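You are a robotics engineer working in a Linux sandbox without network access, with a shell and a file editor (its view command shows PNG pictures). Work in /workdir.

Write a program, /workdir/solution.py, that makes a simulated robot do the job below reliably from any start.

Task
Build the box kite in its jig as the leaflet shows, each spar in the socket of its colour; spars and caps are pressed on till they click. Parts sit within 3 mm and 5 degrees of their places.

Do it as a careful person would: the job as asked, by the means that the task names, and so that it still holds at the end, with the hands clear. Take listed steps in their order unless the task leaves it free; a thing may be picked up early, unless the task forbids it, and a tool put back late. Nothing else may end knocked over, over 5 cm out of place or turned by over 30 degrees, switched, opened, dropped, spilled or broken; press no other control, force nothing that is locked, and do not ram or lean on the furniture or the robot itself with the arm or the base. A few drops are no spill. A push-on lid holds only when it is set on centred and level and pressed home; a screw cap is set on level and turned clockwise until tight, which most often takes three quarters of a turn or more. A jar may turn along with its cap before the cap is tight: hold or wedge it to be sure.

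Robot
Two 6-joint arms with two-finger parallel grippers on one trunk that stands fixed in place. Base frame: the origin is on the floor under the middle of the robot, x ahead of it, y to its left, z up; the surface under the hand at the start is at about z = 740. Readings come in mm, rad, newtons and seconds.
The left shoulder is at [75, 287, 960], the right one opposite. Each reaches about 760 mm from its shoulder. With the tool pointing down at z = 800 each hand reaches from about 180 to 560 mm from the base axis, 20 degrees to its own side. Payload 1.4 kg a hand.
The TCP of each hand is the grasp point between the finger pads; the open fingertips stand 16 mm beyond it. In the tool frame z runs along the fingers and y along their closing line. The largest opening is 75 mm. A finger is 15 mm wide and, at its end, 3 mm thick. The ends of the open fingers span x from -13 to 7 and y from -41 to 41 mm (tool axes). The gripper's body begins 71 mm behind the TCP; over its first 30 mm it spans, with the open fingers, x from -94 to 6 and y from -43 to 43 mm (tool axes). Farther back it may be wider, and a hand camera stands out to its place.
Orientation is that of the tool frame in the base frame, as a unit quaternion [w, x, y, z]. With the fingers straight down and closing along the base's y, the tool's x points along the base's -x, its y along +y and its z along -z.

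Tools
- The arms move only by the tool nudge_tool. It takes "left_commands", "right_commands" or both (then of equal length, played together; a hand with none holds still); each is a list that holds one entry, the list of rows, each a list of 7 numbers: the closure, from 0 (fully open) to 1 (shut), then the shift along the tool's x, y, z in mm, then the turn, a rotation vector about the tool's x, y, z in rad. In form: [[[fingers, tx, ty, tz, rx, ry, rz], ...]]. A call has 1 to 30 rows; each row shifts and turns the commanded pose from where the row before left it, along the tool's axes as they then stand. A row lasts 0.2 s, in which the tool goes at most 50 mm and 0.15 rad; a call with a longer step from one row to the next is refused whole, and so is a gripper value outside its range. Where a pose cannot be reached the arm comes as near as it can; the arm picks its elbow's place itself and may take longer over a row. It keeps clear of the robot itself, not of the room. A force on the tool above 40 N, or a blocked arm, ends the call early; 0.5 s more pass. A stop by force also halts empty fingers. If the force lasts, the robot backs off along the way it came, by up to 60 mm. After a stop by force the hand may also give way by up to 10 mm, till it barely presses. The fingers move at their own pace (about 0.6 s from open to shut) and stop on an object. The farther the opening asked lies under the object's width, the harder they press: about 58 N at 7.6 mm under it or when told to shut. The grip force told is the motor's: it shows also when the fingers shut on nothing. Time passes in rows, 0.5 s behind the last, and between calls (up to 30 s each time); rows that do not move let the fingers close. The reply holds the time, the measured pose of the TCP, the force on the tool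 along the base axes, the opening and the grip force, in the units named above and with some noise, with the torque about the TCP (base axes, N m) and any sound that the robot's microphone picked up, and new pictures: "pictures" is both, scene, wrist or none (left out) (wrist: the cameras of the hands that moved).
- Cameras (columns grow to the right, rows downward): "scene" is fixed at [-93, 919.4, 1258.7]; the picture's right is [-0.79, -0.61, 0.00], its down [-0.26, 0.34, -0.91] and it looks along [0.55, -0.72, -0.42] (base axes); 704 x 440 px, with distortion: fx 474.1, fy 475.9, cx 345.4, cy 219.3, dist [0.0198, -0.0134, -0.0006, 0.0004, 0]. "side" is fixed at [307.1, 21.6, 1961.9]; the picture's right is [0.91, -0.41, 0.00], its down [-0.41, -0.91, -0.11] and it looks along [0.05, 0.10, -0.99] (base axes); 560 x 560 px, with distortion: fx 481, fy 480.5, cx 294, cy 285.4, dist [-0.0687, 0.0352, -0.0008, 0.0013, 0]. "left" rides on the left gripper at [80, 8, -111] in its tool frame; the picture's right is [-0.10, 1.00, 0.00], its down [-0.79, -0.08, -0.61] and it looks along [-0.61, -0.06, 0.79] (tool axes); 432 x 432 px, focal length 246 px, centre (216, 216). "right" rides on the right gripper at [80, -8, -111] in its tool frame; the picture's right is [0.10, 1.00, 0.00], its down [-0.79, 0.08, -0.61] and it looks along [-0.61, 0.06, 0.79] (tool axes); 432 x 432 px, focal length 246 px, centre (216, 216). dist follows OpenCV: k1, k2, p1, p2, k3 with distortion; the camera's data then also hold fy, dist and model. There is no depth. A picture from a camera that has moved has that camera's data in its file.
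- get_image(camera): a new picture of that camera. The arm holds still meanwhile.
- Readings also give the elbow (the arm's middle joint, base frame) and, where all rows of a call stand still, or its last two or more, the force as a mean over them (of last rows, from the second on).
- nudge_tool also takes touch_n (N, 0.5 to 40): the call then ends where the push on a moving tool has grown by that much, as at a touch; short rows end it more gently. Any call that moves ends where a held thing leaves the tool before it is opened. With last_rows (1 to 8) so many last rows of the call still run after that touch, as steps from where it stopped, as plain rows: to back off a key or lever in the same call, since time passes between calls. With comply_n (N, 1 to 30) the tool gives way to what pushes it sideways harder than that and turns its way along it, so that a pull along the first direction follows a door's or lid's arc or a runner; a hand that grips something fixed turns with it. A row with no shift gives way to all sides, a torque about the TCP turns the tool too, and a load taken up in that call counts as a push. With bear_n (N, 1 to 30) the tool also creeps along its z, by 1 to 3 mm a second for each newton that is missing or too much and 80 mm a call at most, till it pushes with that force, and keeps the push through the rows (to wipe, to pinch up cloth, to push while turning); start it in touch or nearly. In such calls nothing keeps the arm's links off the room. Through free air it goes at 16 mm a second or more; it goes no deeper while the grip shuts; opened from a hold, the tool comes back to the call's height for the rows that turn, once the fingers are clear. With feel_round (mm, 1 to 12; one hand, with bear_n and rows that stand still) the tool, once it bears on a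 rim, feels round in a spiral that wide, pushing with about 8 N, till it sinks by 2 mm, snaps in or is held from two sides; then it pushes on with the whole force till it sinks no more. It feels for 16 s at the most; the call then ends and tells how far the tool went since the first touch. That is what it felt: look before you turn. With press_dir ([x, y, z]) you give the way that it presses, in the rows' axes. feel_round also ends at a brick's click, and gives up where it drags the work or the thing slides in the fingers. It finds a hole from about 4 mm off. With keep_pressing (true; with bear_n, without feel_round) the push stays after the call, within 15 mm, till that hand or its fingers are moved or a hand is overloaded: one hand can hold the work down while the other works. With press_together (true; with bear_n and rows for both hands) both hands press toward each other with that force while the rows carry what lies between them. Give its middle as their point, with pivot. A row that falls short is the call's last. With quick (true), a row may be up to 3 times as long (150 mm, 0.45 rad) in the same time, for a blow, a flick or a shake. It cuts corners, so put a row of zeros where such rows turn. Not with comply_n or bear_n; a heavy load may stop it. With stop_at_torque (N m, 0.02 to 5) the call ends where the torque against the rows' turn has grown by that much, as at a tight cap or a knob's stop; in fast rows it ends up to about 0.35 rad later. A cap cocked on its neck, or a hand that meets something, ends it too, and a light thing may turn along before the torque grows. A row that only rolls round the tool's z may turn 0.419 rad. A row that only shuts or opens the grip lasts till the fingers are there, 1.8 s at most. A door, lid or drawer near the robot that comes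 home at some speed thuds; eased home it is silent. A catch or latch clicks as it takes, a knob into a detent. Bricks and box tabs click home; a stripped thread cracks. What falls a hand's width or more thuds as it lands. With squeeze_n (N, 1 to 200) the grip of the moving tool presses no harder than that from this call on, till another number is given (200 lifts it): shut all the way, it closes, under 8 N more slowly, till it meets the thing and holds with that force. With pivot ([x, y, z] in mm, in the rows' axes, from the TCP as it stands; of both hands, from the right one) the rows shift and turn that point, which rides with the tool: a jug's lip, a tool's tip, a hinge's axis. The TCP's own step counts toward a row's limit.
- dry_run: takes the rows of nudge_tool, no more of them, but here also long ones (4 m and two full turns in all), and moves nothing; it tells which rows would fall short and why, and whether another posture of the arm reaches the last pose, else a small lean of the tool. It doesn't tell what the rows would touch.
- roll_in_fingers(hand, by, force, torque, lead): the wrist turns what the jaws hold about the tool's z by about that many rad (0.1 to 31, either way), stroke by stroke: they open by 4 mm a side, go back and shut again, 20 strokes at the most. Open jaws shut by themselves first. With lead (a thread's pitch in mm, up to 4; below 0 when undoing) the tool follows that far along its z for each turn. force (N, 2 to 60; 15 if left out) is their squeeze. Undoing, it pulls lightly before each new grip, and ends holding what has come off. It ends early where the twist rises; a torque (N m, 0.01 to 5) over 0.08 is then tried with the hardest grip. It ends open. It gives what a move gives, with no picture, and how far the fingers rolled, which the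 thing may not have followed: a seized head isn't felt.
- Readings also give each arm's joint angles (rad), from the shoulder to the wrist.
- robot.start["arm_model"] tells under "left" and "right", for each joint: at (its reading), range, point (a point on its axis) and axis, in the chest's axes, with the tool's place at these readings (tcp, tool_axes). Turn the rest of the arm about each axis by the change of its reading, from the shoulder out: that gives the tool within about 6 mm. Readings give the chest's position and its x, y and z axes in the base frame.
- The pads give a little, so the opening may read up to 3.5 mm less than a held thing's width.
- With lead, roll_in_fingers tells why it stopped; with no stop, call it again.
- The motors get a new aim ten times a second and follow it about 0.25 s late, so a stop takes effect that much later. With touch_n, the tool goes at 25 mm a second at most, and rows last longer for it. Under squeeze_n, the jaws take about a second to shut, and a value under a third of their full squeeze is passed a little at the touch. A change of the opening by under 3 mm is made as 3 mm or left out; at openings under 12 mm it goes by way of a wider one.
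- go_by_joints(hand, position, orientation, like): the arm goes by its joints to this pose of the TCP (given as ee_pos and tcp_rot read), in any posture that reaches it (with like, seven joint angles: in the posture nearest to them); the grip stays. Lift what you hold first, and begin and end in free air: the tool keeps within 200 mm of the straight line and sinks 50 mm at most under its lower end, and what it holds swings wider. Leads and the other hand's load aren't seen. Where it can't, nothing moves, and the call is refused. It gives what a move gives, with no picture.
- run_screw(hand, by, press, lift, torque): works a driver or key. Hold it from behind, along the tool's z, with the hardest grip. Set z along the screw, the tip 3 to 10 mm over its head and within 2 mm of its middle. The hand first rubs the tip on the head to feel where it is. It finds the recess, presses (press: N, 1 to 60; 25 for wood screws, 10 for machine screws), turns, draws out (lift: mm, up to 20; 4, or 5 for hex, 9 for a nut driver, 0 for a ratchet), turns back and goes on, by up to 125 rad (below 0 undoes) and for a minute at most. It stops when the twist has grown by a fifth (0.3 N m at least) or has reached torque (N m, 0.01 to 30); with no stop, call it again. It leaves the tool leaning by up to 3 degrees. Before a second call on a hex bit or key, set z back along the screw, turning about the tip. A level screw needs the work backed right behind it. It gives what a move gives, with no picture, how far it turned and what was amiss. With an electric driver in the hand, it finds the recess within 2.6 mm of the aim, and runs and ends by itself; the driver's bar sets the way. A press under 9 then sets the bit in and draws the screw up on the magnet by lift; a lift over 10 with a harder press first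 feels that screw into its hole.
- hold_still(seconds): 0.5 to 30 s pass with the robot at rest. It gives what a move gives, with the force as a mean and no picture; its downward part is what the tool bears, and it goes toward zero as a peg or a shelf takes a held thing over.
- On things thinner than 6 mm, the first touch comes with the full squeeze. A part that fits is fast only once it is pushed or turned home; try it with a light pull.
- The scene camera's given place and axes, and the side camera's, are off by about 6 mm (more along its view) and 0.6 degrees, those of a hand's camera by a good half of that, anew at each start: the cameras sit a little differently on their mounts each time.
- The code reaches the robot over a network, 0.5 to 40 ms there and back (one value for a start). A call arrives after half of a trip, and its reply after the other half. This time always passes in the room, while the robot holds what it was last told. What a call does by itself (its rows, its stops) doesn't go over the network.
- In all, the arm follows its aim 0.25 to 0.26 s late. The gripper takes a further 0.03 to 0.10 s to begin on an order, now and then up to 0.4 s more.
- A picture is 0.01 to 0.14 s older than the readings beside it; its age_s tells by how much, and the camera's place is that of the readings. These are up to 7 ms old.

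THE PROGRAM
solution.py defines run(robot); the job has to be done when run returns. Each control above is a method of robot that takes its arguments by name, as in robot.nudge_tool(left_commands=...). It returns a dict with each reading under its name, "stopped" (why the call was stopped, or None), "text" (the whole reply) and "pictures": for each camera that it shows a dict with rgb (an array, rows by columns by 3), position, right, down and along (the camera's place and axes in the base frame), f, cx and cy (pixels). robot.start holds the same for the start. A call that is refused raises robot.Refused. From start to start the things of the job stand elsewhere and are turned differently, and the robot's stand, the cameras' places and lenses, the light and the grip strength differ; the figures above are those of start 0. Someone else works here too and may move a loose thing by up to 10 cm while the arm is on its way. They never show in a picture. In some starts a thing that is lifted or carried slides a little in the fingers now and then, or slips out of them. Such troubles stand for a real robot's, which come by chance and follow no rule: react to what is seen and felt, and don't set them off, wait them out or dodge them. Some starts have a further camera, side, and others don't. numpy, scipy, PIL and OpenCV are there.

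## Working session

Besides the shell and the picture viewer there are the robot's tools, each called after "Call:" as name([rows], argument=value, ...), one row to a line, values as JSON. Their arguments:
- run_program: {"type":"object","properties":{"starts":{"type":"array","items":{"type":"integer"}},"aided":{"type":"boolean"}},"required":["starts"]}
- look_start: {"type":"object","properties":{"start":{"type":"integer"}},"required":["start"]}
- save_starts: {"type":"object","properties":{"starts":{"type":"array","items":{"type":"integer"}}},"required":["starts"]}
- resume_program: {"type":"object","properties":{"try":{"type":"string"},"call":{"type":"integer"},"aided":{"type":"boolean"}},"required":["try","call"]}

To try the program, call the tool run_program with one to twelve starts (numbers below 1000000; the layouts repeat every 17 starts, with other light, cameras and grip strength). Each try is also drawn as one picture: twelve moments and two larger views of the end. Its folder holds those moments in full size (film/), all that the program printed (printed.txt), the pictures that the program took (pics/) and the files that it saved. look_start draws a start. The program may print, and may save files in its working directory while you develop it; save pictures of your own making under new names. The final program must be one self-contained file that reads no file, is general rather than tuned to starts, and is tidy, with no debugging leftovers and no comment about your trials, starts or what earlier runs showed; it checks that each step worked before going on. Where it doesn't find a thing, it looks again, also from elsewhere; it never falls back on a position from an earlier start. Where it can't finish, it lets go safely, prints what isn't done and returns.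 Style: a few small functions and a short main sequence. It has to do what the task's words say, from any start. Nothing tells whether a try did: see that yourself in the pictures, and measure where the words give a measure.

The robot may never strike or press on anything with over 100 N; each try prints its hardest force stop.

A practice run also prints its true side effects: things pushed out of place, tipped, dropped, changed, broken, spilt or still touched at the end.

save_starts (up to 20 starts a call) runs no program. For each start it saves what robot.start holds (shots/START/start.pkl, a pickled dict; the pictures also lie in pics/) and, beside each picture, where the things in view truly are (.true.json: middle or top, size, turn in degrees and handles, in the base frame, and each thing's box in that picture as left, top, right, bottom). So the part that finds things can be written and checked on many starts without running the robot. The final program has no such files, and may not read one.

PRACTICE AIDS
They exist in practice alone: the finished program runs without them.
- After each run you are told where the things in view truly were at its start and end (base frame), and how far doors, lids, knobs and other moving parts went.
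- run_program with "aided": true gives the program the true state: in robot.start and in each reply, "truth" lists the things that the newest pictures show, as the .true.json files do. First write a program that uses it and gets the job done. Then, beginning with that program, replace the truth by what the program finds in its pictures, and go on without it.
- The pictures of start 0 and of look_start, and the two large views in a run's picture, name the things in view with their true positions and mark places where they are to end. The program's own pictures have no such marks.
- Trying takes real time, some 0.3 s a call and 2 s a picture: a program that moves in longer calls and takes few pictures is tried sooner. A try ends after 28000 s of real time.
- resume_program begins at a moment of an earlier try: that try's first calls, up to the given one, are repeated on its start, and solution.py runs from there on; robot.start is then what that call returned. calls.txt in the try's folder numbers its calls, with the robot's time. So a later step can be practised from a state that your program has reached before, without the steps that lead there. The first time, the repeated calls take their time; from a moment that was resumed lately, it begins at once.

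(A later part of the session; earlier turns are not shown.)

```bash
cd /workdir; cat src/80_handling.py; cat dev/tail.py dev/lib.py
```

```text
# ---------------------------------------------------------------- handling a part

HARDEST_PRESS = 27                                             # N
CLICKING = ('spar', 'cap')


def approach(bench, arm, part, hold):
    """Brings the hand before a part and makes sure, from three sides, that it still lies as it did."""
    bench.park(bench.other(arm))
    arm.opening, tool = OPENINGS[part.kind], part.pose @ hold @ shift(z=-STAND_OFF)
    views = bench.observe(arm, place(part.pose @ hold), 2, (190, 400), [part], [place(tool @ arm.mount)])
    views.append(bench.look(arm, arm.reach(tool)[0]))
    p0 = part.pose  # dev
    locate(bench, part, views, 10.0)
    print('  relook', len(views), (place(part.pose @ hold) - place(p0 @ hold)).round(1), st(inv(p0) @ part.pose)[3:], round(part.support, 2), part.sighted, end=' ')  # dev
    overall, strictness = part.support, 0.85**min(len(part.failed_picks) - 1, 2)
    fit([(part, shift(*part.middle), (0.7, 0.7, 0.7, 0.003, 0.003, 0.003))], views[-1:], bench.scene(), 4, 0.3)
    print((place(part.pose @ hold) - place(p0 @ hold)).round(1), round(part.support, 2), part.sighted)  # dev
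    if overall < 0.53 * strictness or part.support < 0.4 * strictness**3:
        part.lose()
        raise Trouble('the %s is not seen in its place' % part.name)
    if (norm(as_step(inv(tool) @ part.pose @ hold)[3:]) > 0.3
            or np.isinf(pick_costs(bench, arm, part, part.pose @ hold[None], bench.scene())[0])):
        raise Trouble('the %s lies otherwise than it seemed' % part.name)


def take_hold(arm, part, hold):
    """Shuts the fingers on the part before them.  Tells whether they hold it as they should."""
    tool = part.pose @ hold
    arm.home_in(tool, tool[:3, 2], (0, 0, 0), 2.2)
    print('  at', st(inv(arm.tool) @ tool), end=' ')  # dev
    if norm(place(arm.tool) - place(tool)) > 6.5:
        return False
    arm.fingers(0)
    print('gap', arm.gap, st(inv(arm.tool) @ tool), end=' ')  # dev
    arm.grip = shift(y=-(inv(arm.tool) @ tool)[1, 3]) @ inv(arm.tool) @ part.pose
    return max(WIDTHS[part.kind] - 4, EMPTY) < arm.gap < WIDTHS[part.kind] + 1.5 + 14 * abs(hold[2, 1])


def draw_out(arm, part):
    """Lifts the gripped part; upright if it stands, or it would jam in its stand.  Tells whether it came freely."""
    waist, axis = shift(*apply(part.pose, (0, 0, 24))[0]), part.pose[:3, 2]
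    righting = from_step([0, 0, 0, *np.cross(axis, (0, 0, 1)) * (axis[2] > 0.97)])
    arm.load, tool = part, waist @ righting @ inv(waist) @ part.pose @ inv(arm.grip)
    for height in np.linspace(0, LIFTS[part.kind], 5):
        arm.move(shift(z=height) @ tool, 4)
        print('%.0f' % (tool[2, 3] + height - arm.tool[2, 3]), end=' ')  # dev
        if arm.tool[2, 3] < tool[2, 3] + height - 14:
            arm.move(tool, 4)
            return False
    print('lifted', arm.gap)  # dev
    return True


def let_go(arm, part, tool):
    """Opens the fingers gently and draws the hand back from this pose."""
    arm.load = None
    for _ in range(2):
        arm.fingers(min(arm.gap + 4, OPENINGS[part.kind]))
    arm.fingers(OPENINGS[part.kind])
    arm.move(tool @ shift(z=-STAND_OFF), 5)


def pick(bench, arm, part, hold):
    """Grips a part and lifts it."""
    part.failed_picks.append(part.pose @ hold)
    approach(bench, arm, part, hold)
    tool = part.pose @ hold
    if not (take_hold(arm, part, hold) and draw_out(arm, part)):
        part.lose()
        let_go(arm, part, tool)
        raise Trouble('the %s did not come as it should' % part.name)
    part.failed_picks.clear()


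def slides_in_hand(arm):
    """The held part's pose as believed, and others into which it may have slid or turned between the pads."""
    part, pads = arm.load, arm.tool @ shift(z=9)
    angles = np.array([0, -1, 1, -2, 2, -3, 3]) * min(25 / max(part.high - part.low), np.pi / 3)
    turned = pads @ turn('y', angles) @ inv(pads) @ arm.tool @ arm.grip
    return [*turned, *shift(z=[-22, -11, 11]) @ turned[0]]


def sight_load(bench, arm, entry, trust):
    """Measures, with both cameras, how the part sits in the hand.  Gives the jig's pose as seen beside it, or None."""
    part, other = arm.load, bench.other(arm)
    views = [bench.look(arm)]
    other.opening = OPEN
    views += bench.observe(other, place(bench.jig.pose @ entry) + (0, 0, 9), 2, (200, 460), [part], [place(views[0].camera)])
    built = [bench.jig] + [each for each in bench.parts if each.seat is not None]
    solids = [Solid(apply(inv(bench.jig.pose) @ each.pose, solid.corners), solid.material)
              for each in built for solid in each.solids]
    near = Thing('kite', [solid for solid in solids if abs(solid.middle[2] - entry[2, 3]) < 75], bench.jig.pose)
    scene = bench.scene(built) + [near] + [Thing('kite', [solid], near.pose) for solid in solids if solid not in near.solids]
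    doubts = [(part, arm.tool, (3, 1.5, 3, 0.015, 0.04 + 2 / part.height * (part.kind not in FRAMES), 0.015)),
              (near, near.pose @ entry, (2, 2, 1, 0.003, 0.003, 0.008))]
    best_fit(part, slides_in_hand(arm), lambda: fit(doubts[:1], views, scene, reach=10, slack=1.0), trust)
    fit(doubts, views, scene, reach=8, slack=1.0)
    print('  sight', len(views), 'grip', st(inv(arm.tool) @ part.pose @ inv(arm.grip)), round(part.support, 2), part.sighted, 'kite', st(inv(bench.jig.pose @ entry) @ near.pose @ entry), round(near.support, 2), near.sighted, 'rel', st(inv(near.pose @ entry) @ part.pose), 'true', true_rel(bench, part, entry))  # dev
    if len(views) < 3 or min(part.support, near.support) < 0.4:
        return None
    arm.grip = inv(arm.tool) @ part.pose
    return near.pose


def push(arm, force):
    """Pushes down, ever harder, till something clicks or the force is reached.  Tells how far it stayed over its aim."""
    for now in [*range(3, force, 3), force]:
        arm.follow([arm.aim] * 4, np.outer(np.linspace(max(now - 3, 0), now, 5)[1:], (0, 0, -1)))
        off = place(arm.tool) - place(link_poses(arm.base, arm.aim)[-1])
        if arm.clicked or norm(off[:2]) > 12:
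            break
    print('  push', now, arm.clicked, off.round(1), arm.reply[arm.side + '_wrist_force'], arm.gap)  # dev
    arm.follow([arm.aim] * (now // 2 + 2), np.outer(eased(now, 0, now // 2 + 2), (0, 0, -1)))
    return off[2]


def enter(arm, tool, depth):
    """Lines the held part up at the tool pose in which it first touches, and lowers it.  Tells whether it went in."""
    ends = [(x, y, 0) for x, y in CORNERS.values()] if arm.load.kind in FRAMES else (0, 0, 0)
    arm.home_in(shift(z=3) @ tool, (0, 0, -1), apply(arm.grip, ends), 1.1)
    arm.follow(arm.line(shift(z=-depth) @ tool, 1.5))
    print('  in', (place(arm.tool) - place(tool)).round(1))  # dev
    return arm.tool[2, 3] - tool[2, 3] < -depth / 2 or push(arm, 4) < depth / 2 - 2


def thread(bench, arm, seat):
    """Starts the held part onto its seat.  Gives the tool's pose in which it is to be let go."""
    part, way = arm.load, run_in(arm.load, seat)
    for attempt in range(6):
        bench.park(bench.other(arm))
        costs, slides = place_costs(bench, arm, part, seat, inv(arm.grip)[None])
        if np.isinf(costs.min()):
            break
        entry = shift(z=way) @ seat @ symmetries(part)[costs.argmin()]
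        planned = bench.jig.pose @ entry @ inv(arm.grip)
        bench.travel(arm, arm.reach(shift(z=HOVER) @ planned)[0])
        arm.move(shift(z=20) @ planned, 4)
        jig = sight_load(bench, arm, entry, 0.1 / (1 + attempt))
        if jig is not None:
            tool = jig @ entry @ inv(arm.grip)
            if norm(as_step(inv(planned) @ tool)[3:]) < 0.15 and enter(arm, tool, min(way, THREADED)):
                bench.park(bench.other(arm))
                return shift(z=slides.ravel()[costs.argmin()] - way) @ tool
        arm.move(shift(z=HOVER + planned[2, 3] - arm.tool[2, 3]) @ arm.tool, 4)
    raise Trouble('the %s does not go on' % part.name)


def put_on(bench, arm, seat):
    """Takes the held part to its seat, presses it home if it is of a kind that clicks, and lets go."""
    part, arm.clicked = arm.load, False
    tool = thread(bench, arm, seat)
    arm.follow(arm.line(tool, 5))
    print('  down', (place(arm.tool) - place(tool)).round(1))  # dev
    for _ in range(3 * (part.kind in CLICKING)):
        if not arm.clicked:
            push(arm, HARDEST_PRESS)
    part.clicked, part.seat, part.pose = arm.clicked, seat, bench.jig.pose @ seat
    let_go(arm, part, tool)


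def confirm(bench, arm, part):
    """Looks whether a part sits in its seat."""
    for eye in (arm, bench.other(arm), arm):
        bench.park(bench.other(eye))
        eye.opening, seen = OPEN, part.at(part.pose)
        views = bench.observe(eye, part.middle, 2, (220, 450), [part] + bench.parts[:4])
        if views:
            fit([(seen, shift(*part.middle), (1.5, 1.5, 3, 0.005, 0.005, 0.01))], views, bench.scene([part]), reach=6)
            print('  confirm', len(views), (seen.middle - part.middle).round(1), round(seen.support, 2), seen.sighted, true_rel(bench, part, 0))  # dev
            if seen.support > 0.4 and norm(seen.middle - part.middle) < 4:
                return
    part.lose()
    raise Trouble('the %s is not seen in its seat' % part.name)


def inspect(bench, arm, part):
    """Looks closely at how a part has come to lie."""
    bench.park(bench.other(arm))
    arm.opening = OPEN
    views = bench.observe(arm, part.middle, 3, (190, 400), [part])
    locate(bench, part, views)
    if part.support < 0.6:
        part.lose()
        find_loose_parts(bench, views, [part.kind] * bool(views))
    if part.pose is not None: print('  inspect', len(views), round(part.support, 2), part.middle.round(1), np.degrees([np.arccos(part.pose[2, 2]), np.arctan2(part.pose[1, 2], part.pose[0, 2])]).round(), true_rel(bench, part, 0))  # dev


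def lower_to(bench, arm, pose):
    """Brings the held part down to a pose on the table.  Gives the tool's pose there."""
    tool = pose @ inv(arm.grip)
    bench.travel(arm, arm.reach(shift(z=LIFTS[arm.load.kind]) @ tool)[0])
    arm.move(tool, 2)
    return tool


def lay_down(bench, arm, pose):
    """Lays the held part on the table."""
    part, tool = arm.load, lower_to(bench, arm, pose)
    part.pose = pose
    let_go(arm, part, tool)
    inspect(bench, arm, part)


def rake(bench, plan, part):
    """Sets a cell over the part, draws it along the table, and puts the cell back."""
    arm, (first, last) = plan.arm, shift(z=-1) @ plan.seat
    pick(bench, arm, plan.part, plan.hold)
    home = shift(z=-LIFTS['cell']) @ arm.tool @ arm.grip
    lower_to(bench, arm, first)
    for pose in (last, shift(z=HOVER) @ last):
        print('  raking', st(arm.tool @ arm.grip)); bench.look(arm); tr('cell'); tr('end cap')  # dev
        arm.follow(arm.line(pose @ inv(arm.grip), 3))
    part.lose()
    lay_down(bench, arm, home)


# ======== DEV TAIL
import pickle, time, sys, traceback, os
np.set_printoptions(precision=2, suppress=True, linewidth=200)
DEV = dict(calls=[], fits=[], rgbs=[], marks={}, base=0)
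class Spy:
    def __init__(s, robot): s._r = robot; s.start = robot.start; s.Refused = robot.Refused
    def __getattr__(s, name):
        def call(**kw):
            r = getattr(s._r, name)(**kw)
            DEV['calls'].append((name, kw, {k: v for k, v in r.items() if k != 'pictures'}))
            if 'truth' in r and r.get('pictures'): DEV['truth'] = r['truth']
            extra = [l for l in r['text'].split('\n') if not l.startswith(('t:', 'left_', 'right_', 'chest', 'left joints', 'right joints', 'stops so'))]
            if extra and name != 'get_image': print('  [%d]' % (DEV['base'] + len(DEV['calls'])), ' | '.join(extra)[:300])
            return r
        return call
def rec_view(v):
    if not hasattr(v, 'id') or DEV['rgbs'][v.id] is not v.rgb: v.id = len(DEV['rgbs']); DEV['rgbs'].append(v.rgb)
    return dict(id=v.id, side=v.arm.side, stances={a.side: s for a, s in v.stances.items()})
ARM_KEYS = 'base mount offsets sag friction cast trim play drag aim opening grip command reading gap mount_guess'.split()
def rec_bench(b):
    return dict(arms=[dict({k: getattr(a, k, None) for k in ARM_KEYS}, load=b.parts.index(a.load) if a.load else None) for a in b.arms], jig=b.jig.pose,
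                parts=[{k: v for k, v in vars(p).items() if k not in ('solids', 'skin', 'low', 'high', 'height')} for p in b.parts],
                furniture={k: vars(t) if k == 'tabletop' else (t.name, [(s.corners, s.material) for s in t.solids], t.pose) for k, t in b.furniture.items()}, call=DEV['base'] + len(DEV['calls']))
def load_bench(b, d):
    for a, x in zip(b.arms, d['arms']):
        vars(a).update(x); a.load = None if x['load'] is None else b.parts[x['load']]
    b.jig.pose = d['jig']
    for p, x in zip(b.parts, d['parts']): vars(p).update(x)
    b.furniture = {}
    for k, x in d['furniture'].items():
        if k in ('clutter', 'tabletop'): t = b.furniture['tabletop'] = Tabletop.__new__(Tabletop); vars(t).update(x if k == 'tabletop' else dict(heights=x, depths=np.minimum((MAP_X - b.jig.pose[0, 3] + 208)[:, None], b.jig.pose[1, 3] + 490 - MAP_Y)))
        else: b.furniture[k] = Thing(x[0], [Solid(*s) for s in x[1]], x[2])
def mark(name, views=()):
    DEV['marks'][name] = dict(bench=rec_bench(DEV['bench']), views=[rec_view(v) for v in views])
    print('MARK', name, 'call', DEV['base'] + len(DEV['calls']), 'wall %.0f cpu %.0f' % (time.time() - DEV['t0'], time.process_time()))
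_fit = fit
def fit(doubts, views, scene, reach=8.0, slack=0.7):
    who = sys._getframe(1).f_code.co_name; b = DEV['bench']
    def ident(t): return b.parts.index(t) if t in b.parts else t.name
    rec = dict(who=who, bench=rec_bench(b), views=[rec_view(v) for v in views], reach=reach, slack=slack, scene=[ident(t) for t in scene], doubts=[(ident(t), t.pose, f, s) for t, f, s in doubts])
    _fit(doubts, views, scene, reach, slack)
    rec['out'] = [(t.pose, t.support, t.sighted) for t, _, _ in doubts]; DEV['fits'].append(rec)
_init = Bench.__init__
def _binit(s, robot): _init(s, robot); DEV['bench'] = s
Bench.__init__ = _binit
def resume(robot, run, name):
    d = pickle.load(open('/workdir/runs/%s/marks.pkl' % run, 'rb'))[name]['bench']
    if 'arm_model' not in robot.start: robot.start['arm_model'] = {s: dict(at=robot.start[s + '_joint angles']) for s in SIDES}
    b = Bench(robot); load_bench(b, d); DEV['base'] = d['call']; return b
def st(T): return (as_step(T)*[1,1,1,57.3,57.3,57.3]).round(1)
def tr(word): print([(t['name'][:6],t['centre'],t.get('tilt')) for t in DEV.get('truth',[]) if word in t['name']])
def true_rel(b, part, entry):
    T = [t for t in DEV.get('truth', []) if all(w in t['name'] for w in part.name.split()) and 'foot' not in t['name']]
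    if T: t = min(T, key=lambda t: norm(part.middle - t['centre'])); return t['centre'], t['tilt'], t['yaw']
_run = run
def run(robot):
    DEV['t0'] = time.time(); DEV['truth0'] = robot.start.get('truth')
    out = sys.stdout; sys.stdout = open('log.txt', 'w', buffering=1)
    try: _run(Spy(robot))
    except Exception: traceback.print_exc(file=sys.stdout); print('EXC', traceback.format_exc()[-200:], file=out)
    finally:
        mark('end'); b = DEV.pop('bench'); pickle.dump(DEV['marks'], open('marks.pkl', 'wb')); pickle.dump(DEV, open('dev.pkl', 'wb'))
        sys.stdout.close(); sys.stdout = out
        print(''.join(l for l in open('log.txt') if l.startswith(('trouble', 'giving')) or 'heard to' in l or 'left the tool' in l)[-600:], 'unseated', [p.name for p in b.parts if p.seat is None])
import glob,pickle,sys,time,json,os
for _f in sorted(glob.glob('/workdir/src/[0-8]*.py')): exec(compile(open(_f).read(),_f,'exec'))
np.set_printoptions(precision=2,suppress=True,linewidth=200)
class Fake:
    def __init__(s,start): s.start=start
def draw(view,things,z=2,scene=(),crop=None,flip=True,size=None):
    pts=[]
    for t in things:
        eye=place(view.camera);P=t.outline(eye)[0]
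        if not len(P): continue
        P=P[~t.hides(eye,P,-.15)];ok=view.sees(P+1.5*unit(eye-P),[o for o in scene if o is not t and o.name!=t.name])
        pts+=[(u,o) for u,o in zip(view.project(P),ok)]
    x0,y0,w=0,0,432
    if crop is not None:
        c=view.project(crop[0])[0];w=crop[1];x0,y0=c[0]-w/2,c[1]-w/2
    if size: z=size/w
    n=int(round(w*z))
    im=cv2.warpAffine(view.rgb,np.array([[z,0,(.5-x0)*z-.5],[0,z,(.5-y0)*z-.5]]),(n,n),flags=cv2.INTER_CUBIC)
    for u,o in pts:
        if abs(u).max()<3000: cv2.circle(im,tuple(int(round(v)) for v in (u-(x0,y0)+.5)*z-.5),0 if z<3 else 1,(0,255,255) if o else (255,0,255),-1)
    return im[::-1,::-1].copy() if flip else im
def sheet(ims,name,cols=4):
    ims=list(ims);ims+=[ims[0]*0]*(-len(ims)%cols)
    cv2.imwrite('/workdir/pics/'+name+'.png',np.vstack([np.hstack(ims[i:i+cols]) for i in range(0,len(ims),cols)])[...,::-1])
def marks(view,thing,scene,reach=2.0,slide=(0,0),least=.3):
    P,n,o,s=view.edges(thing,[t for t in scene if t is not thing],reach,slide)
    if not len(P): return P,n,np.zeros(0,int)
    w=s*np.exp(-.5*(o/reach)**2);i=w.argmax(1);r=np.arange(len(P));k=w[r,i]>least
    q=view.project(P)+o[r,i][:,None]*n;L=apply(inv(thing.pose),P)
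    return P[k],q[k],np.array([abs(x.distance(L)) for x in thing.solids]).argmin(0)[k]
def hull_gap(uv,q):
    h=uv[cv2.convexHull(uv.astype(np.float32),returnPoints=False)[:,0]];e=np.roll(h,-1,0)-h;k=norm(e,axis=1)>1e-3;h,e=h[k],e[k];n=unit(e[:,::-1]*(1,-1));n*=np.sign(((h-h.mean(0))*n).sum(1))[:,None]
    return (q@n.T-(h*n).sum(1)).max(1)
def outline_gap(view,corners,pose,q,idx):
    r=np.zeros(len(q))
    for k in set(idx): r[idx==k]=hull_gap(view.project(apply(pose,corners[k])),q[idx==k])
    return r
_t=open('/workdir/dev/tail.py').read()
exec(_t[_t.index('def load_bench'):_t.index('def mark(')])
START=pickle.load(open('/workdir/shots/0/start.pkl','rb'))
def load(run):
    return pickle.load(open(glob.glob('/workdir/runs/'+run+'/dev.pkl')[0],'rb'))
def rebuild(D,rec):
    b=Bench(Fake(START));load_bench(b,rec['bench']);V=[]
    for r in rec['views']:
        a=b.arms[r['side']=='right'];v=View(a,dict(rgb=D['rgbs'][r['id']],f=245.6,cx=216,cy=216),b.arms)
        v.stances={x:r['stances'][x.side] for x in b.arms};v.refresh();v.id=r['id'];V.append(v)
    return b,V
def label(im,t):
    im=np.ascontiguousarray(im);cv2.putText(im,str(t),(4,18),0,.55,(0,0,0),3);cv2.putText(im,str(t),(4,18),0,.55,(255,255,0),1);return im
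def truth(s):
    out={}
    for f in glob.glob(f'/workdir/shots/{s%17}/pics/*.true.json'):
        for t in json.load(open(f))['things']: out[t['name'],tuple(t['centre'])]=t
    return list(out.values())
JIGS={0:(420,115),2:(420,65),4:(470,65),9:(420,15),7:(520,115),13:(470,65)}
def jig_xy(b): return 20+50*round((b.jig.pose[0,3]-20)/50),15+50*round((b.jig.pose[1,3]-15)/50)
def true_pose(t,kind):
    return shift(*t['centre'])@turn('z',np.radians(t['yaw']))@turn('y',np.radians(t['tilt'])*(kind=='cap'))@shift(z=-HEIGHTS[kind]/2)
def set_truth(b,st):
    W=b.jig.pose@inv(shift(*jig_xy(b),770));used=[]
    for t in truth(st):
        for p in b.parts:
            if p not in used and all(w in t['name'] for w in p.name.split()) and 'foot' not in t['name'] and ('end' in t['name'] or p.kind!='cap') and('spacer' in t['name'] or p.kind!='tube'):
                p.pose=W@true_pose(t,p.kind);p.true=t;used.append(p);break
```

```bash
cd /workdir; tail -n +22 runs/033_start18/log.txt | cut -c1-260
```

```text
trouble: the right arm was stopped
  better 20 4.88 0.57 [ 367.8 -237.9    0.     0.     0.    87.5] [-128.5    0.   748.1   -7.9   89.8   -7.9]
  inspect 3 0.71 [ 370.8 -238.8  746.7] [91. 98.] ([374.0, -244.0, 746.0], 91, 7.0)
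green spar right -4.56 [682. -42. 877.] [ 65.  -65.  -17.5] [ -9.  -2. 153.] 70.0
  relook 3 [-1.1 -0.8  1. ] [ 0.1 -0.  -0.2] 0.86 584 [-1.3 -0.7  1.3] 0.86 205
0.2   at [-0.1 -0.1  1.1  0.1 -0.  -0.2] gap 4.8 [-1.   0.2  0.8  0.1 -0.  -0.1] -0 2 1 -0 0 lifted 4.8
  sight 3 grip [ 0.   0.   1.2 -0.5  0.3 -0.1] 0.94 270 kite [ 0.5  0.6  1.   0.  -0.1  0.1] 0.36 864 rel [-1.2 -1.7 15.  -0.2  0.6  0.1] true ([585.0, 49.0, 914.0], 0, -64.0)
  sight 3 grip [ 0.   0.1  1.  -0.5  0.1 -0.1] 0.85 358 kite [ 1.1 -0.3  1.2  0.   0.   0.2] 0.33 712 rel [-2.9  1.2 17.6  0.1  0.6  0.3] true ([584.0, 50.0, 916.0], 1, -64.0)
  sight 3 grip [ 0.4  0.   0.2 -0.6 -0.2 -0.1] 0.86 387 kite [ 1.4 -0.4  0.  -0.1  0.1  0.1] 0.23 890 rel [-0.2  1.6 17.9  0.3 -0.2  0.5] true ([585.0, 51.0, 915.0], 0, -64.0)
  sight 3 grip [ 0.1  0.1  1.  -0.5 -0.  -0.1] 0.87 322 kite [ 1.6 -0.   0.9 -0.   0.1  0.2] 0.32 744 rel [-2.8  1.8 17.1  0.   0.2  0.4] true ([583.0, 51.0, 915.0], 0, -64.0)
  sight 3 grip [ 0.1  0.4  1.2 -0.4  0.1 -0.1] 0.87 340 kite [ 2.   0.2  0.6 -0.   0.2  0.1] 0.3 747 rel [-2.6 -0.4 16.1  0.1  0.1  0.1] true ([584.0, 49.0, 914.0], 0, -64.0)
  sight 3 grip [ 0.1  0.4  0.9 -0.2  0.   0.1] 0.92 269 kite [ 0.9  0.5  1.4 -0.2 -0.1  0.2] 0.32 993 rel [-1.5  2.3 16.8  0.4  0.4  0.2] true ([583.0, 52.0, 916.0], 0, -64.0)
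trouble: the green spar does not go on
trouble: there is no place to lay the green spar
  better 16 15.5 inf [ 607.  -214.5    0.     0.     0.   124.7] [-128.5    0.   746.8   -7.9   89.8   -7.9]
  inspect 3 0.85 [ 609.3 -216.4  745. ] [ 91. 124.] ([610.0, -212.0, 743.0], 90, 35.0)
red spar right -3.57 [684. -86. 876.] [-65.   65.  -17.5] [ -9.  -2. 153.] 70.0
  relook 3 [-1.5 -0.6  2. ] [0.1 0.3 0.8] 0.87 564 [-2.  -1.2  2.3] 0.85 205
0.5   at [-0.5 -0.   1.8 -0.  -0.2 -0.1] gap 4.6 [-0.4 -0.2  1.2  0.1 -0.4  0.2] -0 1 -1 1 2 lifted 4.8
  sight 3 grip [-0.5 -0.   0.2 -0.1  0.4 -0.2] 0.71 274 kite [ 0.5  0.4  1.1 -0.3  0.  -0.1] 0.36 897 rel [-3.6 -1.3 18.  -0.2  0.6  0.4] true ([452.0, 179.0, 916.0], 1, -60.0)
  sight 3 grip [-0.2  0.5  0.1 -0.2  0.3 -0.3] 0.73 319 kite [ 0.6  1.4  1.6 -0.3  0.1 -0.1] 0.39 879 rel [-1.4  2.5 18.3  0.3 -0.1  0.6] true ([452.0, 183.0, 917.0], 0, -61.0)
  sight 3 grip [ 0.4  0.7 -0.5 -0.4 -0.1 -0.4] 0.81 318 kite [ 0.6  1.3  1.8 -0.2  0.  -0.1] 0.4 841 rel [-1.5 -3.  17.2 -0.3  0.1  0.7] true ([454.0, 179.0, 916.0], 1, -61.0)
  sight 3 grip [ 0.2  0.  -1.   0.1 -0.1 -0.1] 0.73 371 kite [ 0.3  0.7  1.5 -0.3  0.1 -0.1] 0.38 857 rel [-1.5  0.3 18.8  0.2 -0.   0.4] true ([453.0, 181.0, 917.0], 0, -61.0)
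  sight 3 grip [-0.4  0.1  0.5 -0.1  0.1 -0.2] 0.71 318 kite [ 0.6  1.4  1.7 -0.4 -0.  -0. ] 0.35 1081 rel [-0.1 -1.8 17.7  0.1  0.3  0.2] true ([455.0, 180.0, 916.0], 0, -62.0)
  sight 3 grip [-0.2 -0.1  0.2  0.2 -0.1 -0.1] 0.77 250 kite [ 1.7  0.7  1.2 -0.2  0.  -0.2] 0.33 989 rel [-2.1 -2.  16.3 -0.1  0.1  0. ] true ([454.0, 179.0, 914.0], 0, -62.0)
trouble: the red spar does not go on
trouble: there is no place to lay the red spar
trouble: there is no place to lay the red spar
trouble: there is no place to lay the red spar
trouble: there is no place to lay the red spar
trouble: there is no place to lay the red spar
Traceback (most recent call last):
  File "solution.py", line 1614, in persist
    free_hands(bench)
    ~~~~~~~~~~^^^^^^^
  File "solution.py", line 1603, in free_hands
    lay_down(bench, arm, better_place(bench, arm, bench.scene([arm.load])))
                         ~~~~~~~~~~~~^^^^^^^^^^^^^^^^^^^^^^^^^^^^^^^^^^^^^
  File "solution.py", line 1235, in better_place
    raise NoWay('there is no place to lay the %s' % part.name)
<run_path>.NoWay: there is no place to lay the red spar

During handling of the above exception, another exception occurred:

Traceback (most recent call last):
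  File "solution.py", line 1712, in run
    try: _run(Spy(robot))
         ~~~~^^^^^^^^^^^^
  File "solution.py", line 1648, in run
    build(bench)
    ~~~~~^^^^^^^
  File "solution.py", line 1629, in build
    persist(bench, build_in, name, height)
    ~~~~~~~^^^^^^^^^^^^^^^^^^^^^^^^^^^^^^^
  File "solution.py", line 1620, in persist
    DEV['troubles'] = DEV.get('troubles', 0) + 1; assert DEV['troubles'] < 9, 'troubles'  # dev
                                                         ^^^^^^^^^^^^^^^^^^^
AssertionError: troubles
MARK end call 329 wall 984 cpu 101
```

View /workdir/runs/033_start18/film.png

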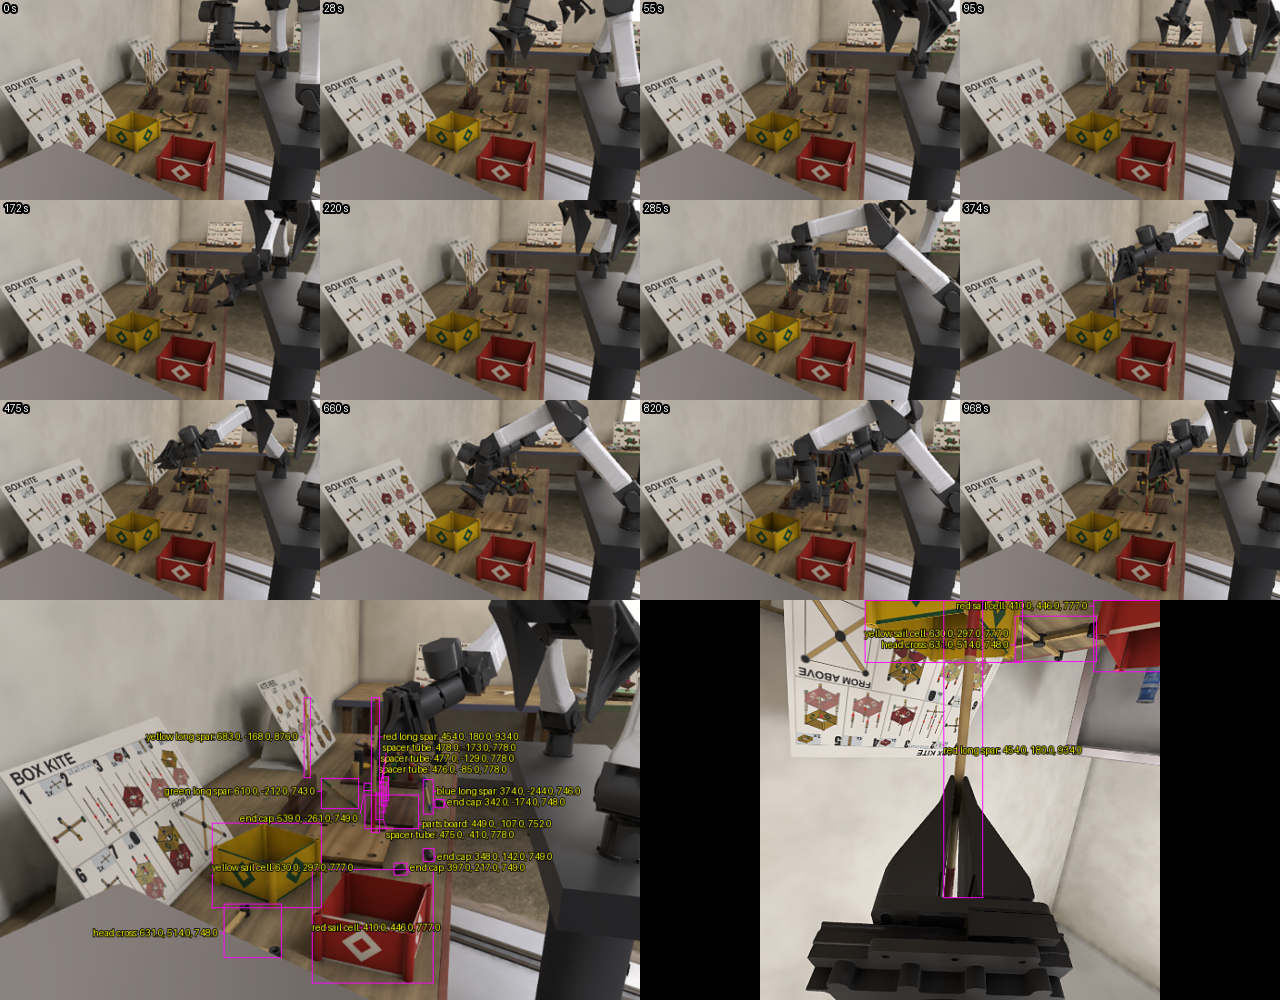

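```bash
cd /workdir; head -n 22 runs/033_start18/log.txt | cut -c1-300; sed -n 60,110p runs/033_start18/calls.txt | tr '\n' ';'
```

```text
cal [6, 6] 20 rms 0.78 3.2 [520.  110.7 770.   -0.    0.    0. ] [array([-0.16,  0.34, -0.56, -0.05, -1.14,  3.7 ]), array([ 0.4 ,  0.02, -1.04, -2.42, -1.77, -0.11])]
cal [6, 6] 20 rms 0.6 1.7 [520.03 110.58 770.    -0.     0.    -0.  ] [array([-0.15,  0.3 , -0.53, -0.1 , -1.15,  3.68]), array([ 0.37, -0.02, -0.75, -2.62, -1.77, -0.14])]
  find red cell 1 [(0.73, [412, 440, 777])]
  find yellow cell 1 [(0.78, [631, 292, 777])]
  find red spar 3 [(0.65, [685, -86, 876]), (0.17, [431, -456, 879])]
  find blue spar 1 [(0.62, [686, -129, 876])]
  find green spar 3 [(0.63, [683, -41, 876]), (0.17, [418, -410, 879])]
  find yellow spar 5 [(0.68, [687, -173, 875]), (0.23, [663, 205, 874])]
  find cross 1 [(0.74, [632, 509, 747])]
  find tube 5 [(0.9, [478, -177, 779]), (0.9, [475, -45, 779]), (0.88, [476, -89, 779]), (0.88, [477, -133, 779]), (0.54, [579, -325, 778])]
  find cap 4 [(0.91, [539, -265, 750]), (0.91, [342, -179, 750]), (0.9, [398, 212, 750]), (0.89, [348, 138, 750])]
cal [13, 14] 36 rms 0.72 2.2 [518.95 110.34 770.    -0.     0.    -0.  ] [array([ 0.01,  0.41,  0.16, -0.9 , -1.32,  3.44]), array([ 0.25,  0.09, -0.27, -3.08, -1.76, -0.15])]
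cal [13, 14] 36 rms 0.69 2.2 [518.96 110.35 770.    -0.     0.    -0.  ] [array([ 0.02,  0.4 ,  0.17, -0.9 , -1.32,  3.44]), array([ 0.24,  0.09, -0.27, -3.08, -1.76, -0.15])]
MARK cal2 call 90 wall 429 cpu 58
blue spar right -4.8 [ 685. -130.  876.] [ 65.   65.  -17.5] [ -9.  -2. 153.] 70.0
  relook 3 [-2.1  0.1  2.1] [-0.   0.1  0.7] 0.85 585 [-2.2  0.2  2.3] 0.85 213
0.2   at [-0.   0.2  0.3 -0.1  0.2  0.1] gap 4.6 [ 0.1  0.4  0.4 -0.2  0.2  0. ] 0 5 4 3 -0 lifted 4.8
  sight 3 grip [ 0.2 -0.  -0.3 -0.4  0.3 -0.2] 0.84 328 kite [ 0.8  0.1  0.7 -0.2  0.  -0.1] 0.77 800 rel [-3.   0.3 16.6  0.   0.5  0.4] true ([583.0, 180.0, 914.0], 0, -61.0)
2.5 1.5 2.1 2.4 1.0   in [  0.7  -0.2 -15.7]
  down [ 0.8 -0.2  2. ]
  [135] heard: snap | stopped in row 4 (right hand): the arm was blocked; the commanded pose is now the measured one
trouble: the right arm was stopped
60 179.2 s nudge_tool;61 185.4 s nudge_tool;62 189.1 s nudge_tool;63 189.8 s nudge_tool;64 196.5 s nudge_tool;65 201.6 s nudge_tool;66 207.2 s nudge_tool;67 207.9 s nudge_tool;68 214.6 s nudge_tool;69 219.9 s nudge_tool;70 226.6 s nudge_tool;71 227.3 s nudge_tool;72 233.5 s nudge_tool;73 234.3 s nudge_tool;74 240.4 s nudge_tool;75 241.2 s nudge_tool;76 243.4 s nudge_tool;77 249.9 s nudge_tool;78 250.7 s nudge_tool;79 257.3 s nudge_tool;80 258.0 s nudge_tool;81 258.7 s nudge_tool;82 265.3 s nudge_tool;83 266.0 s nudge_tool;84 266.8 s nudge_tool;85 273.4 s nudge_tool;86 277.9 s nudge_tool;87 278.6 s nudge_tool;88 285.2 s nudge_tool;89 285.9 s nudge_tool;90 286.7 s nudge_tool;91 318.9 s nudge_tool;92 320.7 s nudge_tool;93 327.4 s nudge_tool;94 328.5 s nudge_tool;95 329.3 s nudge_tool;96 335.9 s nudge_tool;97 338.0 s nudge_tool;98 338.7 s nudge_tool;99 343.3 s nudge_tool;100 344.0 s nudge_tool;101 347.3 s nudge_tool;102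 350.3 s nudge_tool;103 351.6 s nudge_tool;104 353.1 s nudge_tool;105 355.1 s nudge_tool;106 357.2 s nudge_tool;107 359.4 s nudge_tool;108 361.3 s nudge_tool;109 366.3 s nudge_tool;110 371.8 s nudge_tool;
```

```bash
cd /workdir; grep -n -B6 -A6 'was stopped' runs/033_start30/log.txt | cut -c1-260; grep -n -B6 -A6 'not reach' runs/033_start23/log.txt | cut -c1-260
```

```text
87-  secure cap [ 720. -130.  748.] 4.3 4.3
88-relocate cap right 4.26 [ 720. -130.  748.]
89-  relook 3 [ 2.4 -1.   1. ] [-0.6 -4.3 -0.9] 0.94 86 [ 1.5 -0.3  0.1] 0.83 32
90-2.7 1.4   at [ 0.2  1.4  2.3  0.   0.3 -0.1] gap 13.7 [ 2.4 -1.6 -0.1  0.3  0.3  0.1] 0 3 -0 -0 -1 lifted 13.7
91-  better 154 4.24 0.93 [ 580.6 -207.1    0.    -0.    -0.   -93.5] [ -9.9   0.  752.8 -28.7 107.1 -20.1]
92-  [475] stopped in row 2 (right hand): the force on the tool passed its limit at 40 N (the readings are from after the stop); the commanded pose is now the measured one
93:trouble: the right arm was stopped
94-red cell left -0.0 [343. 317. 778.] [0. 0. 0.] [ 65. -22.  63.] 40.0
95-  relook 3 [-0.5  0.2  0.5] [-0.1  0.  -0.2] 0.67 1028 [-0.6  0.6  0.8] 0.52 307
96-2.1   at [ 1.1  1.8 -0.2 -0.1  0.1 -0. ] gap 1.1 [ 0.7  2.3 -1.2 -0.2  0.1  0.2] 0 2 1 1 2 lifted 1.1
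97-  sight 3 grip [ 0.9 -0.3  0.2  0.5  0.2 -0.1] 0.66 674 kite [0.1 0.6 0.2 0.2 0.  0.3] 0.68 480 rel [-1.7  2.4 22.7  0.1  0.7 -0.7] true ([468.0, 65.0, 1069.0], 1, 0.0)
98-1.8 4.1 0.9   in [  0.5  -0.1 -19.9]
99-  down [-0.7 -1.5  1.8]
--
182-  relook 3 [0.4 0.  0.2] [ 0.1 -5.8 -3.4] 0.93 96 [0.6 0.  0.2] 0.9 36
183-4.9 1.0   at [ 0.7  0.8  3.  -0.5 -0.5 -0.9] gap 14.8 [-2.   1.   0.9 -0.7 -0.3 -0.2] -0 1 1 1 0 lifted 14.8
184-  sight 3 grip [ 0.9  0.   0.2 -0.1  1.9  0.1] 0.63 55 kite [-1.7  0.5  1.3 -0.1 -0.1 -0.1] 0.53 1266 rel [-5.2  2.9  5.7  0.1  3.4  0.4] true ([529.0, 129.0, 1025.0], 4, 42.0)
185-9.3   in [ -2.6  -3.9 -13.7]
186-  down [-2.6 -3.9 -1.8]
187-  [1033] stopped in row 4 (right hand): the arm was blocked; the commanded pose is now the measured one
188:trouble: the right arm was stopped
189-  better 42 1.07 0.38 [327.9  -8.9   0.    0.    0.  114.2] [-10.5   0.  748.1   0.   90.    0. ]
190-  inspect 3 0.7 [327.8 -10.3 748.5] [ 92. 114.] ([329.0, -11.0, 748.0], 90, -156.0)
191-cap right -2.19 [328. -10. 749.] [ 65.   65.  227.5] [-8.  0. 16.] 60.0
192-  relook 3 [-0.5 -0.4 -0.2] [-0.6 -1.8 -1.9] 0.75 79 [-0.9 -0.3 -0.3] 0.74 36
193-2.0   at [ 0.4 -1.9  2.7 -0.  -0.2  0.4] gap 14.8 [-0.2 -2.6  1.7  0.2 -0.2  0.6] -0 1 1 -0 1 lifted 14.8
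194-  sight 3 grip [ 1.5  0.2 -0.6  0.3  0.2 -0.5] 0.81 59 kite [ 1.2  0.   2.  -0.2 -0.1 -0.1] 0.58 1226 rel [-2.1 -1.5 16.6 -0.7  0.  -0.3] true ([536.0, 128.0, 1037.0], 1, 72.0)
162-  sight 3 grip [-0.5 -0.2 -2.2 -0.   6.9 -0.1] 0.74 43 kite [ 2.   0.5 -1.1  0.1  0.2 -0.2] 0.6 1737 rel [-4.4 -0.2 19.1 -0.7  7.1 -0.1] true ([456.0, 180.0, 1039.0], 1, 180.0)
163-1.2 0.6   in [-0.7 -0.6 -2.4]
164-  push 4 False [-1.4 -0.7  0.1] [-2.5, -1.7, 3.8] 15.1
165-  down [-1.3 -0.8  1.3]
166-  [913] heard: snap
167-  push 15 True [-2.4  0.4 -8.3] [-1.5, -2.6, 16.3] 15.1
168:trouble: the right arm does not reach that far
169-relocate cap right 1.66 [ 530. -141.  748.]
170-  relook 3 [ 0.8 -0.3  1.3] [-0.8 -2.3  0.8] 0.83 98 [0.7 0.3 1.5] 0.9 32
171-7.3 3.4 3.1 1.3   at [-1.3 -0.   1.  -0.2 -0.1  0.3] gap 15.1 [-0.1 -1.6 -0.3  0.5 -0.1  0.2] 0 0 -2 -2 0 lifted 15.1
172-  better 182 1.26 0.36 [ 546.3 -132.9    0.     0.     0.   124.2] [-10.3   0.  747.9   0.   80.    0. ]
173-  inspect 3 0.91 [ 544.5 -133.   747.8] [ 90. 124.] ([544.0, -137.0, 748.0], 90, -147.0)
174-MARK cap 16 call 952 wall 2867 cpu 177
```

```bash
cd /workdir; grep -n 'MARK cross' runs/033_start21/log.txt; awk '/MARK spar 4/{f=1} f' runs/033_start21/log.txt | grep -n -A14 'secure' | cut -c1-230 | head -30; echo ....; awk '/MARK cross/{f=1} f' runs/033_start21/log.txt | cut -c1-230 | head -90
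```

```text
158:MARK cross 18 call 752 wall 1946 cpu 178
23:  secure cap [ 659. -205.  749.] 3.3 3.3
24-relocate cap right 3.26 [ 659. -205.  749.]
25-  relook 3 [10.8 -5.2 -4.3] [-125.7   -7.9  -19.8] 0.92 84 [10.6 -5.1 -4.2] 0.76 32
26-trouble: the cap lies otherwise than it seemed
27:  secure cap [ 657. -210.  748.] 4.5 4.5
28-relocate cap right 4.54 [ 657. -210.  748.]
29-  relook 3 [-0.  -0.6  0.7] [-0.7 -1.   2.3] 0.92 73 [-0.2 -0.6  0.6] 0.77 32
30-1.9   at [-1.2  1.5  2.9 -0.  -0.  -0.2] gap 22.4 [-1.1  2.1  2.8 -0.3 -0.  -0.2] -0 5 2 -0 1 lifted 22.3
31-  better 130 2.41 1.33 [314.8 -42.1   0.    0.    0.   97. ] [-10.3   0.  750.4  26.1  97.5  21.9]
32-  inspect 3 0.8 [308.2 -43.  748.6] [92. 95.] ([309.0, -44.0, 748.0], 90, -175.0)
33:MARK secure 7 call 339 wall 952 cpu 99
34:  secure cap [762. -47. 750.] None None
35-  rake red cell 1086 168
36-  rake yellow cell 1060 172
37-rake red cell right 1.88
38-  relook 3 [-0.6  0.9  1.3] [-0.1 -0.1  0. ] 0.62 1147 [-0.8  0.9  1.2] 0.66 317
39-1.2   at [ 0.2  1.1  0.  -0.2  0.   0.1] gap 1.0 [ 0.1  1.3 -0.6 -0.2  0.   0.1] -0 6 6 4 2 lifted 1.0
40-  raking [732.8 -73.3 741.1   0.2   0.2 -67.2]
41-[('red sa', [731.0, -76.0, 778.0], 0), ('yellow', [557.0, 235.0, 777.0], 0)]
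42-[('end ca', [274.0, -180.0, 749.0], 123), ('end ca', [309.0, -44.0, 748.0], 90), ('end ca', [337.0, 12.0, 748.0], 87), ('end ca', [761.0, -49.0, 749.0], 123)]
43-  raking [ 675.9 -356.8  742.     0.6   -0.7  -67.1]
44-[('red sa', [674.0, -360.0, 779.0], 1), ('yellow', [557.0, 235.0, 777.0], 0)]
45-[('end ca', [274.0, -180.0, 749.0], 123), ('end ca', [309.0, -44.0, 748.0], 90), ('end ca', [337.0, 12.0, 748.0], 87), ('end ca', [705.0, -290.0, 748.0], 88)]
46-  find red cell 15 [(0.52, [345, 287, 778]), (0.24, [470, 305, 781])]
47-  inspect 3 0.59 [345.3 286.6 778.4] [   0. -155.] ([347.0, 284.0, 778.0], 0, -85.0)
48:MARK secure 8 call 383 wall 1055 cpu 109
49-  find cap 1 [(0.91, [706, -290, 748])]
50-red cell left -0.0 [345. 285. 778.] [0. 0. 0.] [ 65. -22.  63.] 40.0
51-  relook 3 [ 0.1  0.6 -0.6] [-0.1  0.1 -0.1] 0.68 1092 [-0.2  1.5 -0.7] 0.59 315
52-0.4   at [ 0.2 -0.3  0.2 -0.2 -0.1 -0. ] gap 1.1 [ 0.2 -0.  -1.1 -0.1  0.2  0.1] 0 3 2 1 1 lifted 1.1
....
MARK cross 18 call 752 wall 1946 cpu 178
cap right -3.56 [ 277. -179.  750.] [ 65.  -65.  227.5] [-7.  0. 17.] 50.0
  relook 3 [-10.8   7.   -6.1] [-175.    16.2    8. ] 0.89 96 [-11.1   7.3  -6.2] 0.89 36
trouble: the cap lies otherwise than it seemed
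cap right -3.16 [309. -43. 749.] [ 65.  -65.  227.5] [-8.  0. 14.] 70.0
  relook 3 [-0.3 -0.1 -0.8] [-0.1  0.9  1.8] 0.89 94 [-0.7 -0.3 -0.9] 0.77 36
1.5   at [0.8 1.3 1.6 0.1 0.3 0.2] gap 14.7 [-0.1  0.6  1.   0.2  0.2  0.2] -0 5 3 4 2 lifted 14.7
  sight 3 grip [-0.   0.1  0.7 -0.1  1.7  0.2] 0.78 56 kite [ 0.5 -1.4 -0.2 -0.1  0.  -0.3] 0.45 1342 rel [-0.3 -1.2 22.1  0.2  1.3 -0.1] true ([536.0, -3.0, 1042.0], 0, -171.0)
1.4 0.5   in [ 0.6  0.2 -8.7]
  down [0.6 0.2 3.3]
  [800] heard: snap
  push 12 True [-0.7 -0.6 -5.5] [0.0, -1.5, 13.1] 14.7
  confirm 2 [ 0.8 -0.2 -0.6] 0.75 70 ([536.0, -1.0, 1008.0], 0, -171.0)
MARK cap 19 call 809 wall 2172 cpu 183
relocate cap right 1.34 [337.  14. 749.]
  relook 3 [-0.6  0.1  0.1] [-0.8  0.4 -0.4] 0.7 94 [-0.7 -0.2  0.1] 0.31 36
trouble: the cap is not seen in its place
  find cap 1 [(0.9, [337, 14, 749])]
relocate cap left 1.56 [337.  14. 749.]
  relook 3 [-0.7  0.1 -0.6] [ 0.2 -1.6  1.4] 0.9 95 [-0.9  0.7 -0.8] 0.82 36
0.4   at [ 0.2  0.4  0.7  0.1  0.2 -0.3] gap 20.6 [-0.7  1.8  0.1 -0.1  0.  -0.3] 0 2 3 2 1 lifted 20.6
  better 726 1.89 1.36 [509.1 262.7   0.    0.    0.  -12.3] [-10.5   0.  748.   -7.9  89.8  -7.9]
  inspect 3 0.81 [509.9 263.  748.7] [ 90. -12.] ([511.0, 261.0, 748.0], 90, 77.0)
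MARK cap 20 call 896 wall 2314 cpu 197
cap left -3.07 [510. 263. 749.] [ 65.   65.  227.5] [-8. -3. 11.] 90.0
  relook 3 [ 0.4 -0.4 -0.5] [-0.7  0.2  0.2] 0.86 94 [-0.1 -0.6 -0.5] 0.89 34
1.0   at [ 0.7 -0.7  1.9  0.1  0.3  0.2] gap 14.8 [ 0.4 -1.3  1.6 -0.2  0.3  0.3] -0 2 1 -0 -3 lifted 14.8
  sight 3 grip [0.2 0.  0.8 0.  1.1 0. ] 0.75 56 kite [ 1.6  0.9 -0.7 -0.1  0.  -0.2] 0.54 1078 rel [-0.9 -0.8 19.2 -0.5  1.1 -0. ] true ([535.0, 129.0, 1039.0], 0, 116.0)
1.0   in [ -0.6  -0.4 -10.6]
  down [-0.5 -0.3  1.5]
  [933] heard: snap
  push 15 True [-2.3 -0.3 -7.5] [0.4, 0.0, 16.0] 14.8
  confirm 2 [ 0.6 -1.3  0.1] 0.85 70 ([536.0, 129.0, 1008.0], 0, 116.0)
MARK cap 21 call 942 wall 2531 cpu 200
relocate cap right 1.62 [ 275. -179.  750.]
  relook 3 [-2.4  0.5 -0.4] [ 2.4  1.9 -1.3] 0.89 96 [-2.6  0.4 -0.4] 0.92 36
1.5   at [-0.8 -1.2 -0.7 -0.  -0.1  0.1] gap 14.8 [-1.1 -0.3 -1.4 -0.1 -0.   0.1] 0 2 2 -0 1 lifted 14.8
  better 69 1.19 0.41 [310.9 -30.1   0.    0.    0.  125.7] [-10.3   0.  750.7   0.  100.    0. ]
  inspect 3 0.9 [313.1 -30.2 748.5] [ 89. 126.] ([314.0, -32.0, 748.0], 90, 36.0)
MARK cap 22 call 972 wall 2581 cpu 204
cap right -2.06 [313. -30. 748.] [-65.   65.  227.5] [-8.  0. 16.] 60.0
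  relook 3 [ 1.   0.4 -0.1] [-0.2 -0.   4.6] 0.82 94 [ 1.  -0.2 -0.2] 0.56 36
1.7   at [ 1.2  1.1  4.1 -0.1  0.1  0.1] gap 14.7 [ 0.9  4.9  3.2 -0.9  0.1 -0.1] 1 4 1 2 -0 lifted 14.7
  sight 3 grip [ 0.5 -0.2 -0.3 -0.   1.3 -0.2] 0.9 58 kite [ 0.9 -0.9  0.3 -0.1  0.  -0. ] 0.58 1849 rel [-2.6 -1.  19.  -0.5  1.5  0.1] true ([404.0, 128.0, 1039.0], 1, -160.0)
0.8   in [  0.4  -0.  -11.2]
  down [ 0.4 -0.   0.8]
  [1005] heard: snap
  push 18 True [-1.6 -1.6 -5.5] [-1.0, -2.3, 15.6] 14.7
  confirm 2 [ 0.8 -0.8 -0.6] 0.73 68 ([406.0, 129.0, 1008.0], 0, -160.0)
MARK cap 23 call 1014 wall 2743 cpu 207
relocate cap right 6.06 [ 704. -288.  749.]
  relook 3 [-1.   1.  -0.4] [2.4 5.1 1.6] 0.91 85 [-0.9  0.9 -0.2] 0.76 36
1.6   at [-0.8  1.4  6.9  0.2 -1.1 -0.1] trouble: the cap did not come as it should
  find cap 1 [(0.91, [704, -288, 749])]
trouble: no cap is within reach
Traceback (most recent call last):
  File "solution.py", line 1712, in run
    try: _run(Spy(robot))
         ~~~~^^^^^^^^^^^^
  File "solution.py", line 1648, in run
    build(bench)
    ~~~~~^^^^^^^
  File "solution.py", line 1629, in build
    persist(bench, build_in, name, height)
    ~~~~~~~^^^^^^^^^^^^^^^^^^^^^^^^^^^^^^^
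  File "solution.py", line 1616, in persist
    if step(bench, *details):
       ~~~~^^^^^^^^^^^^^^^^^
  File "solution.py", line 1591, in build_in
    assert not DEV.get('stuck'), 'no plan'; DEV['stuck'] = True  # dev
           ^^^^^^^^^^^^^^^^^^^^
AssertionError: no plan
MARK end call 1118 wall 2867 cpu 214
```

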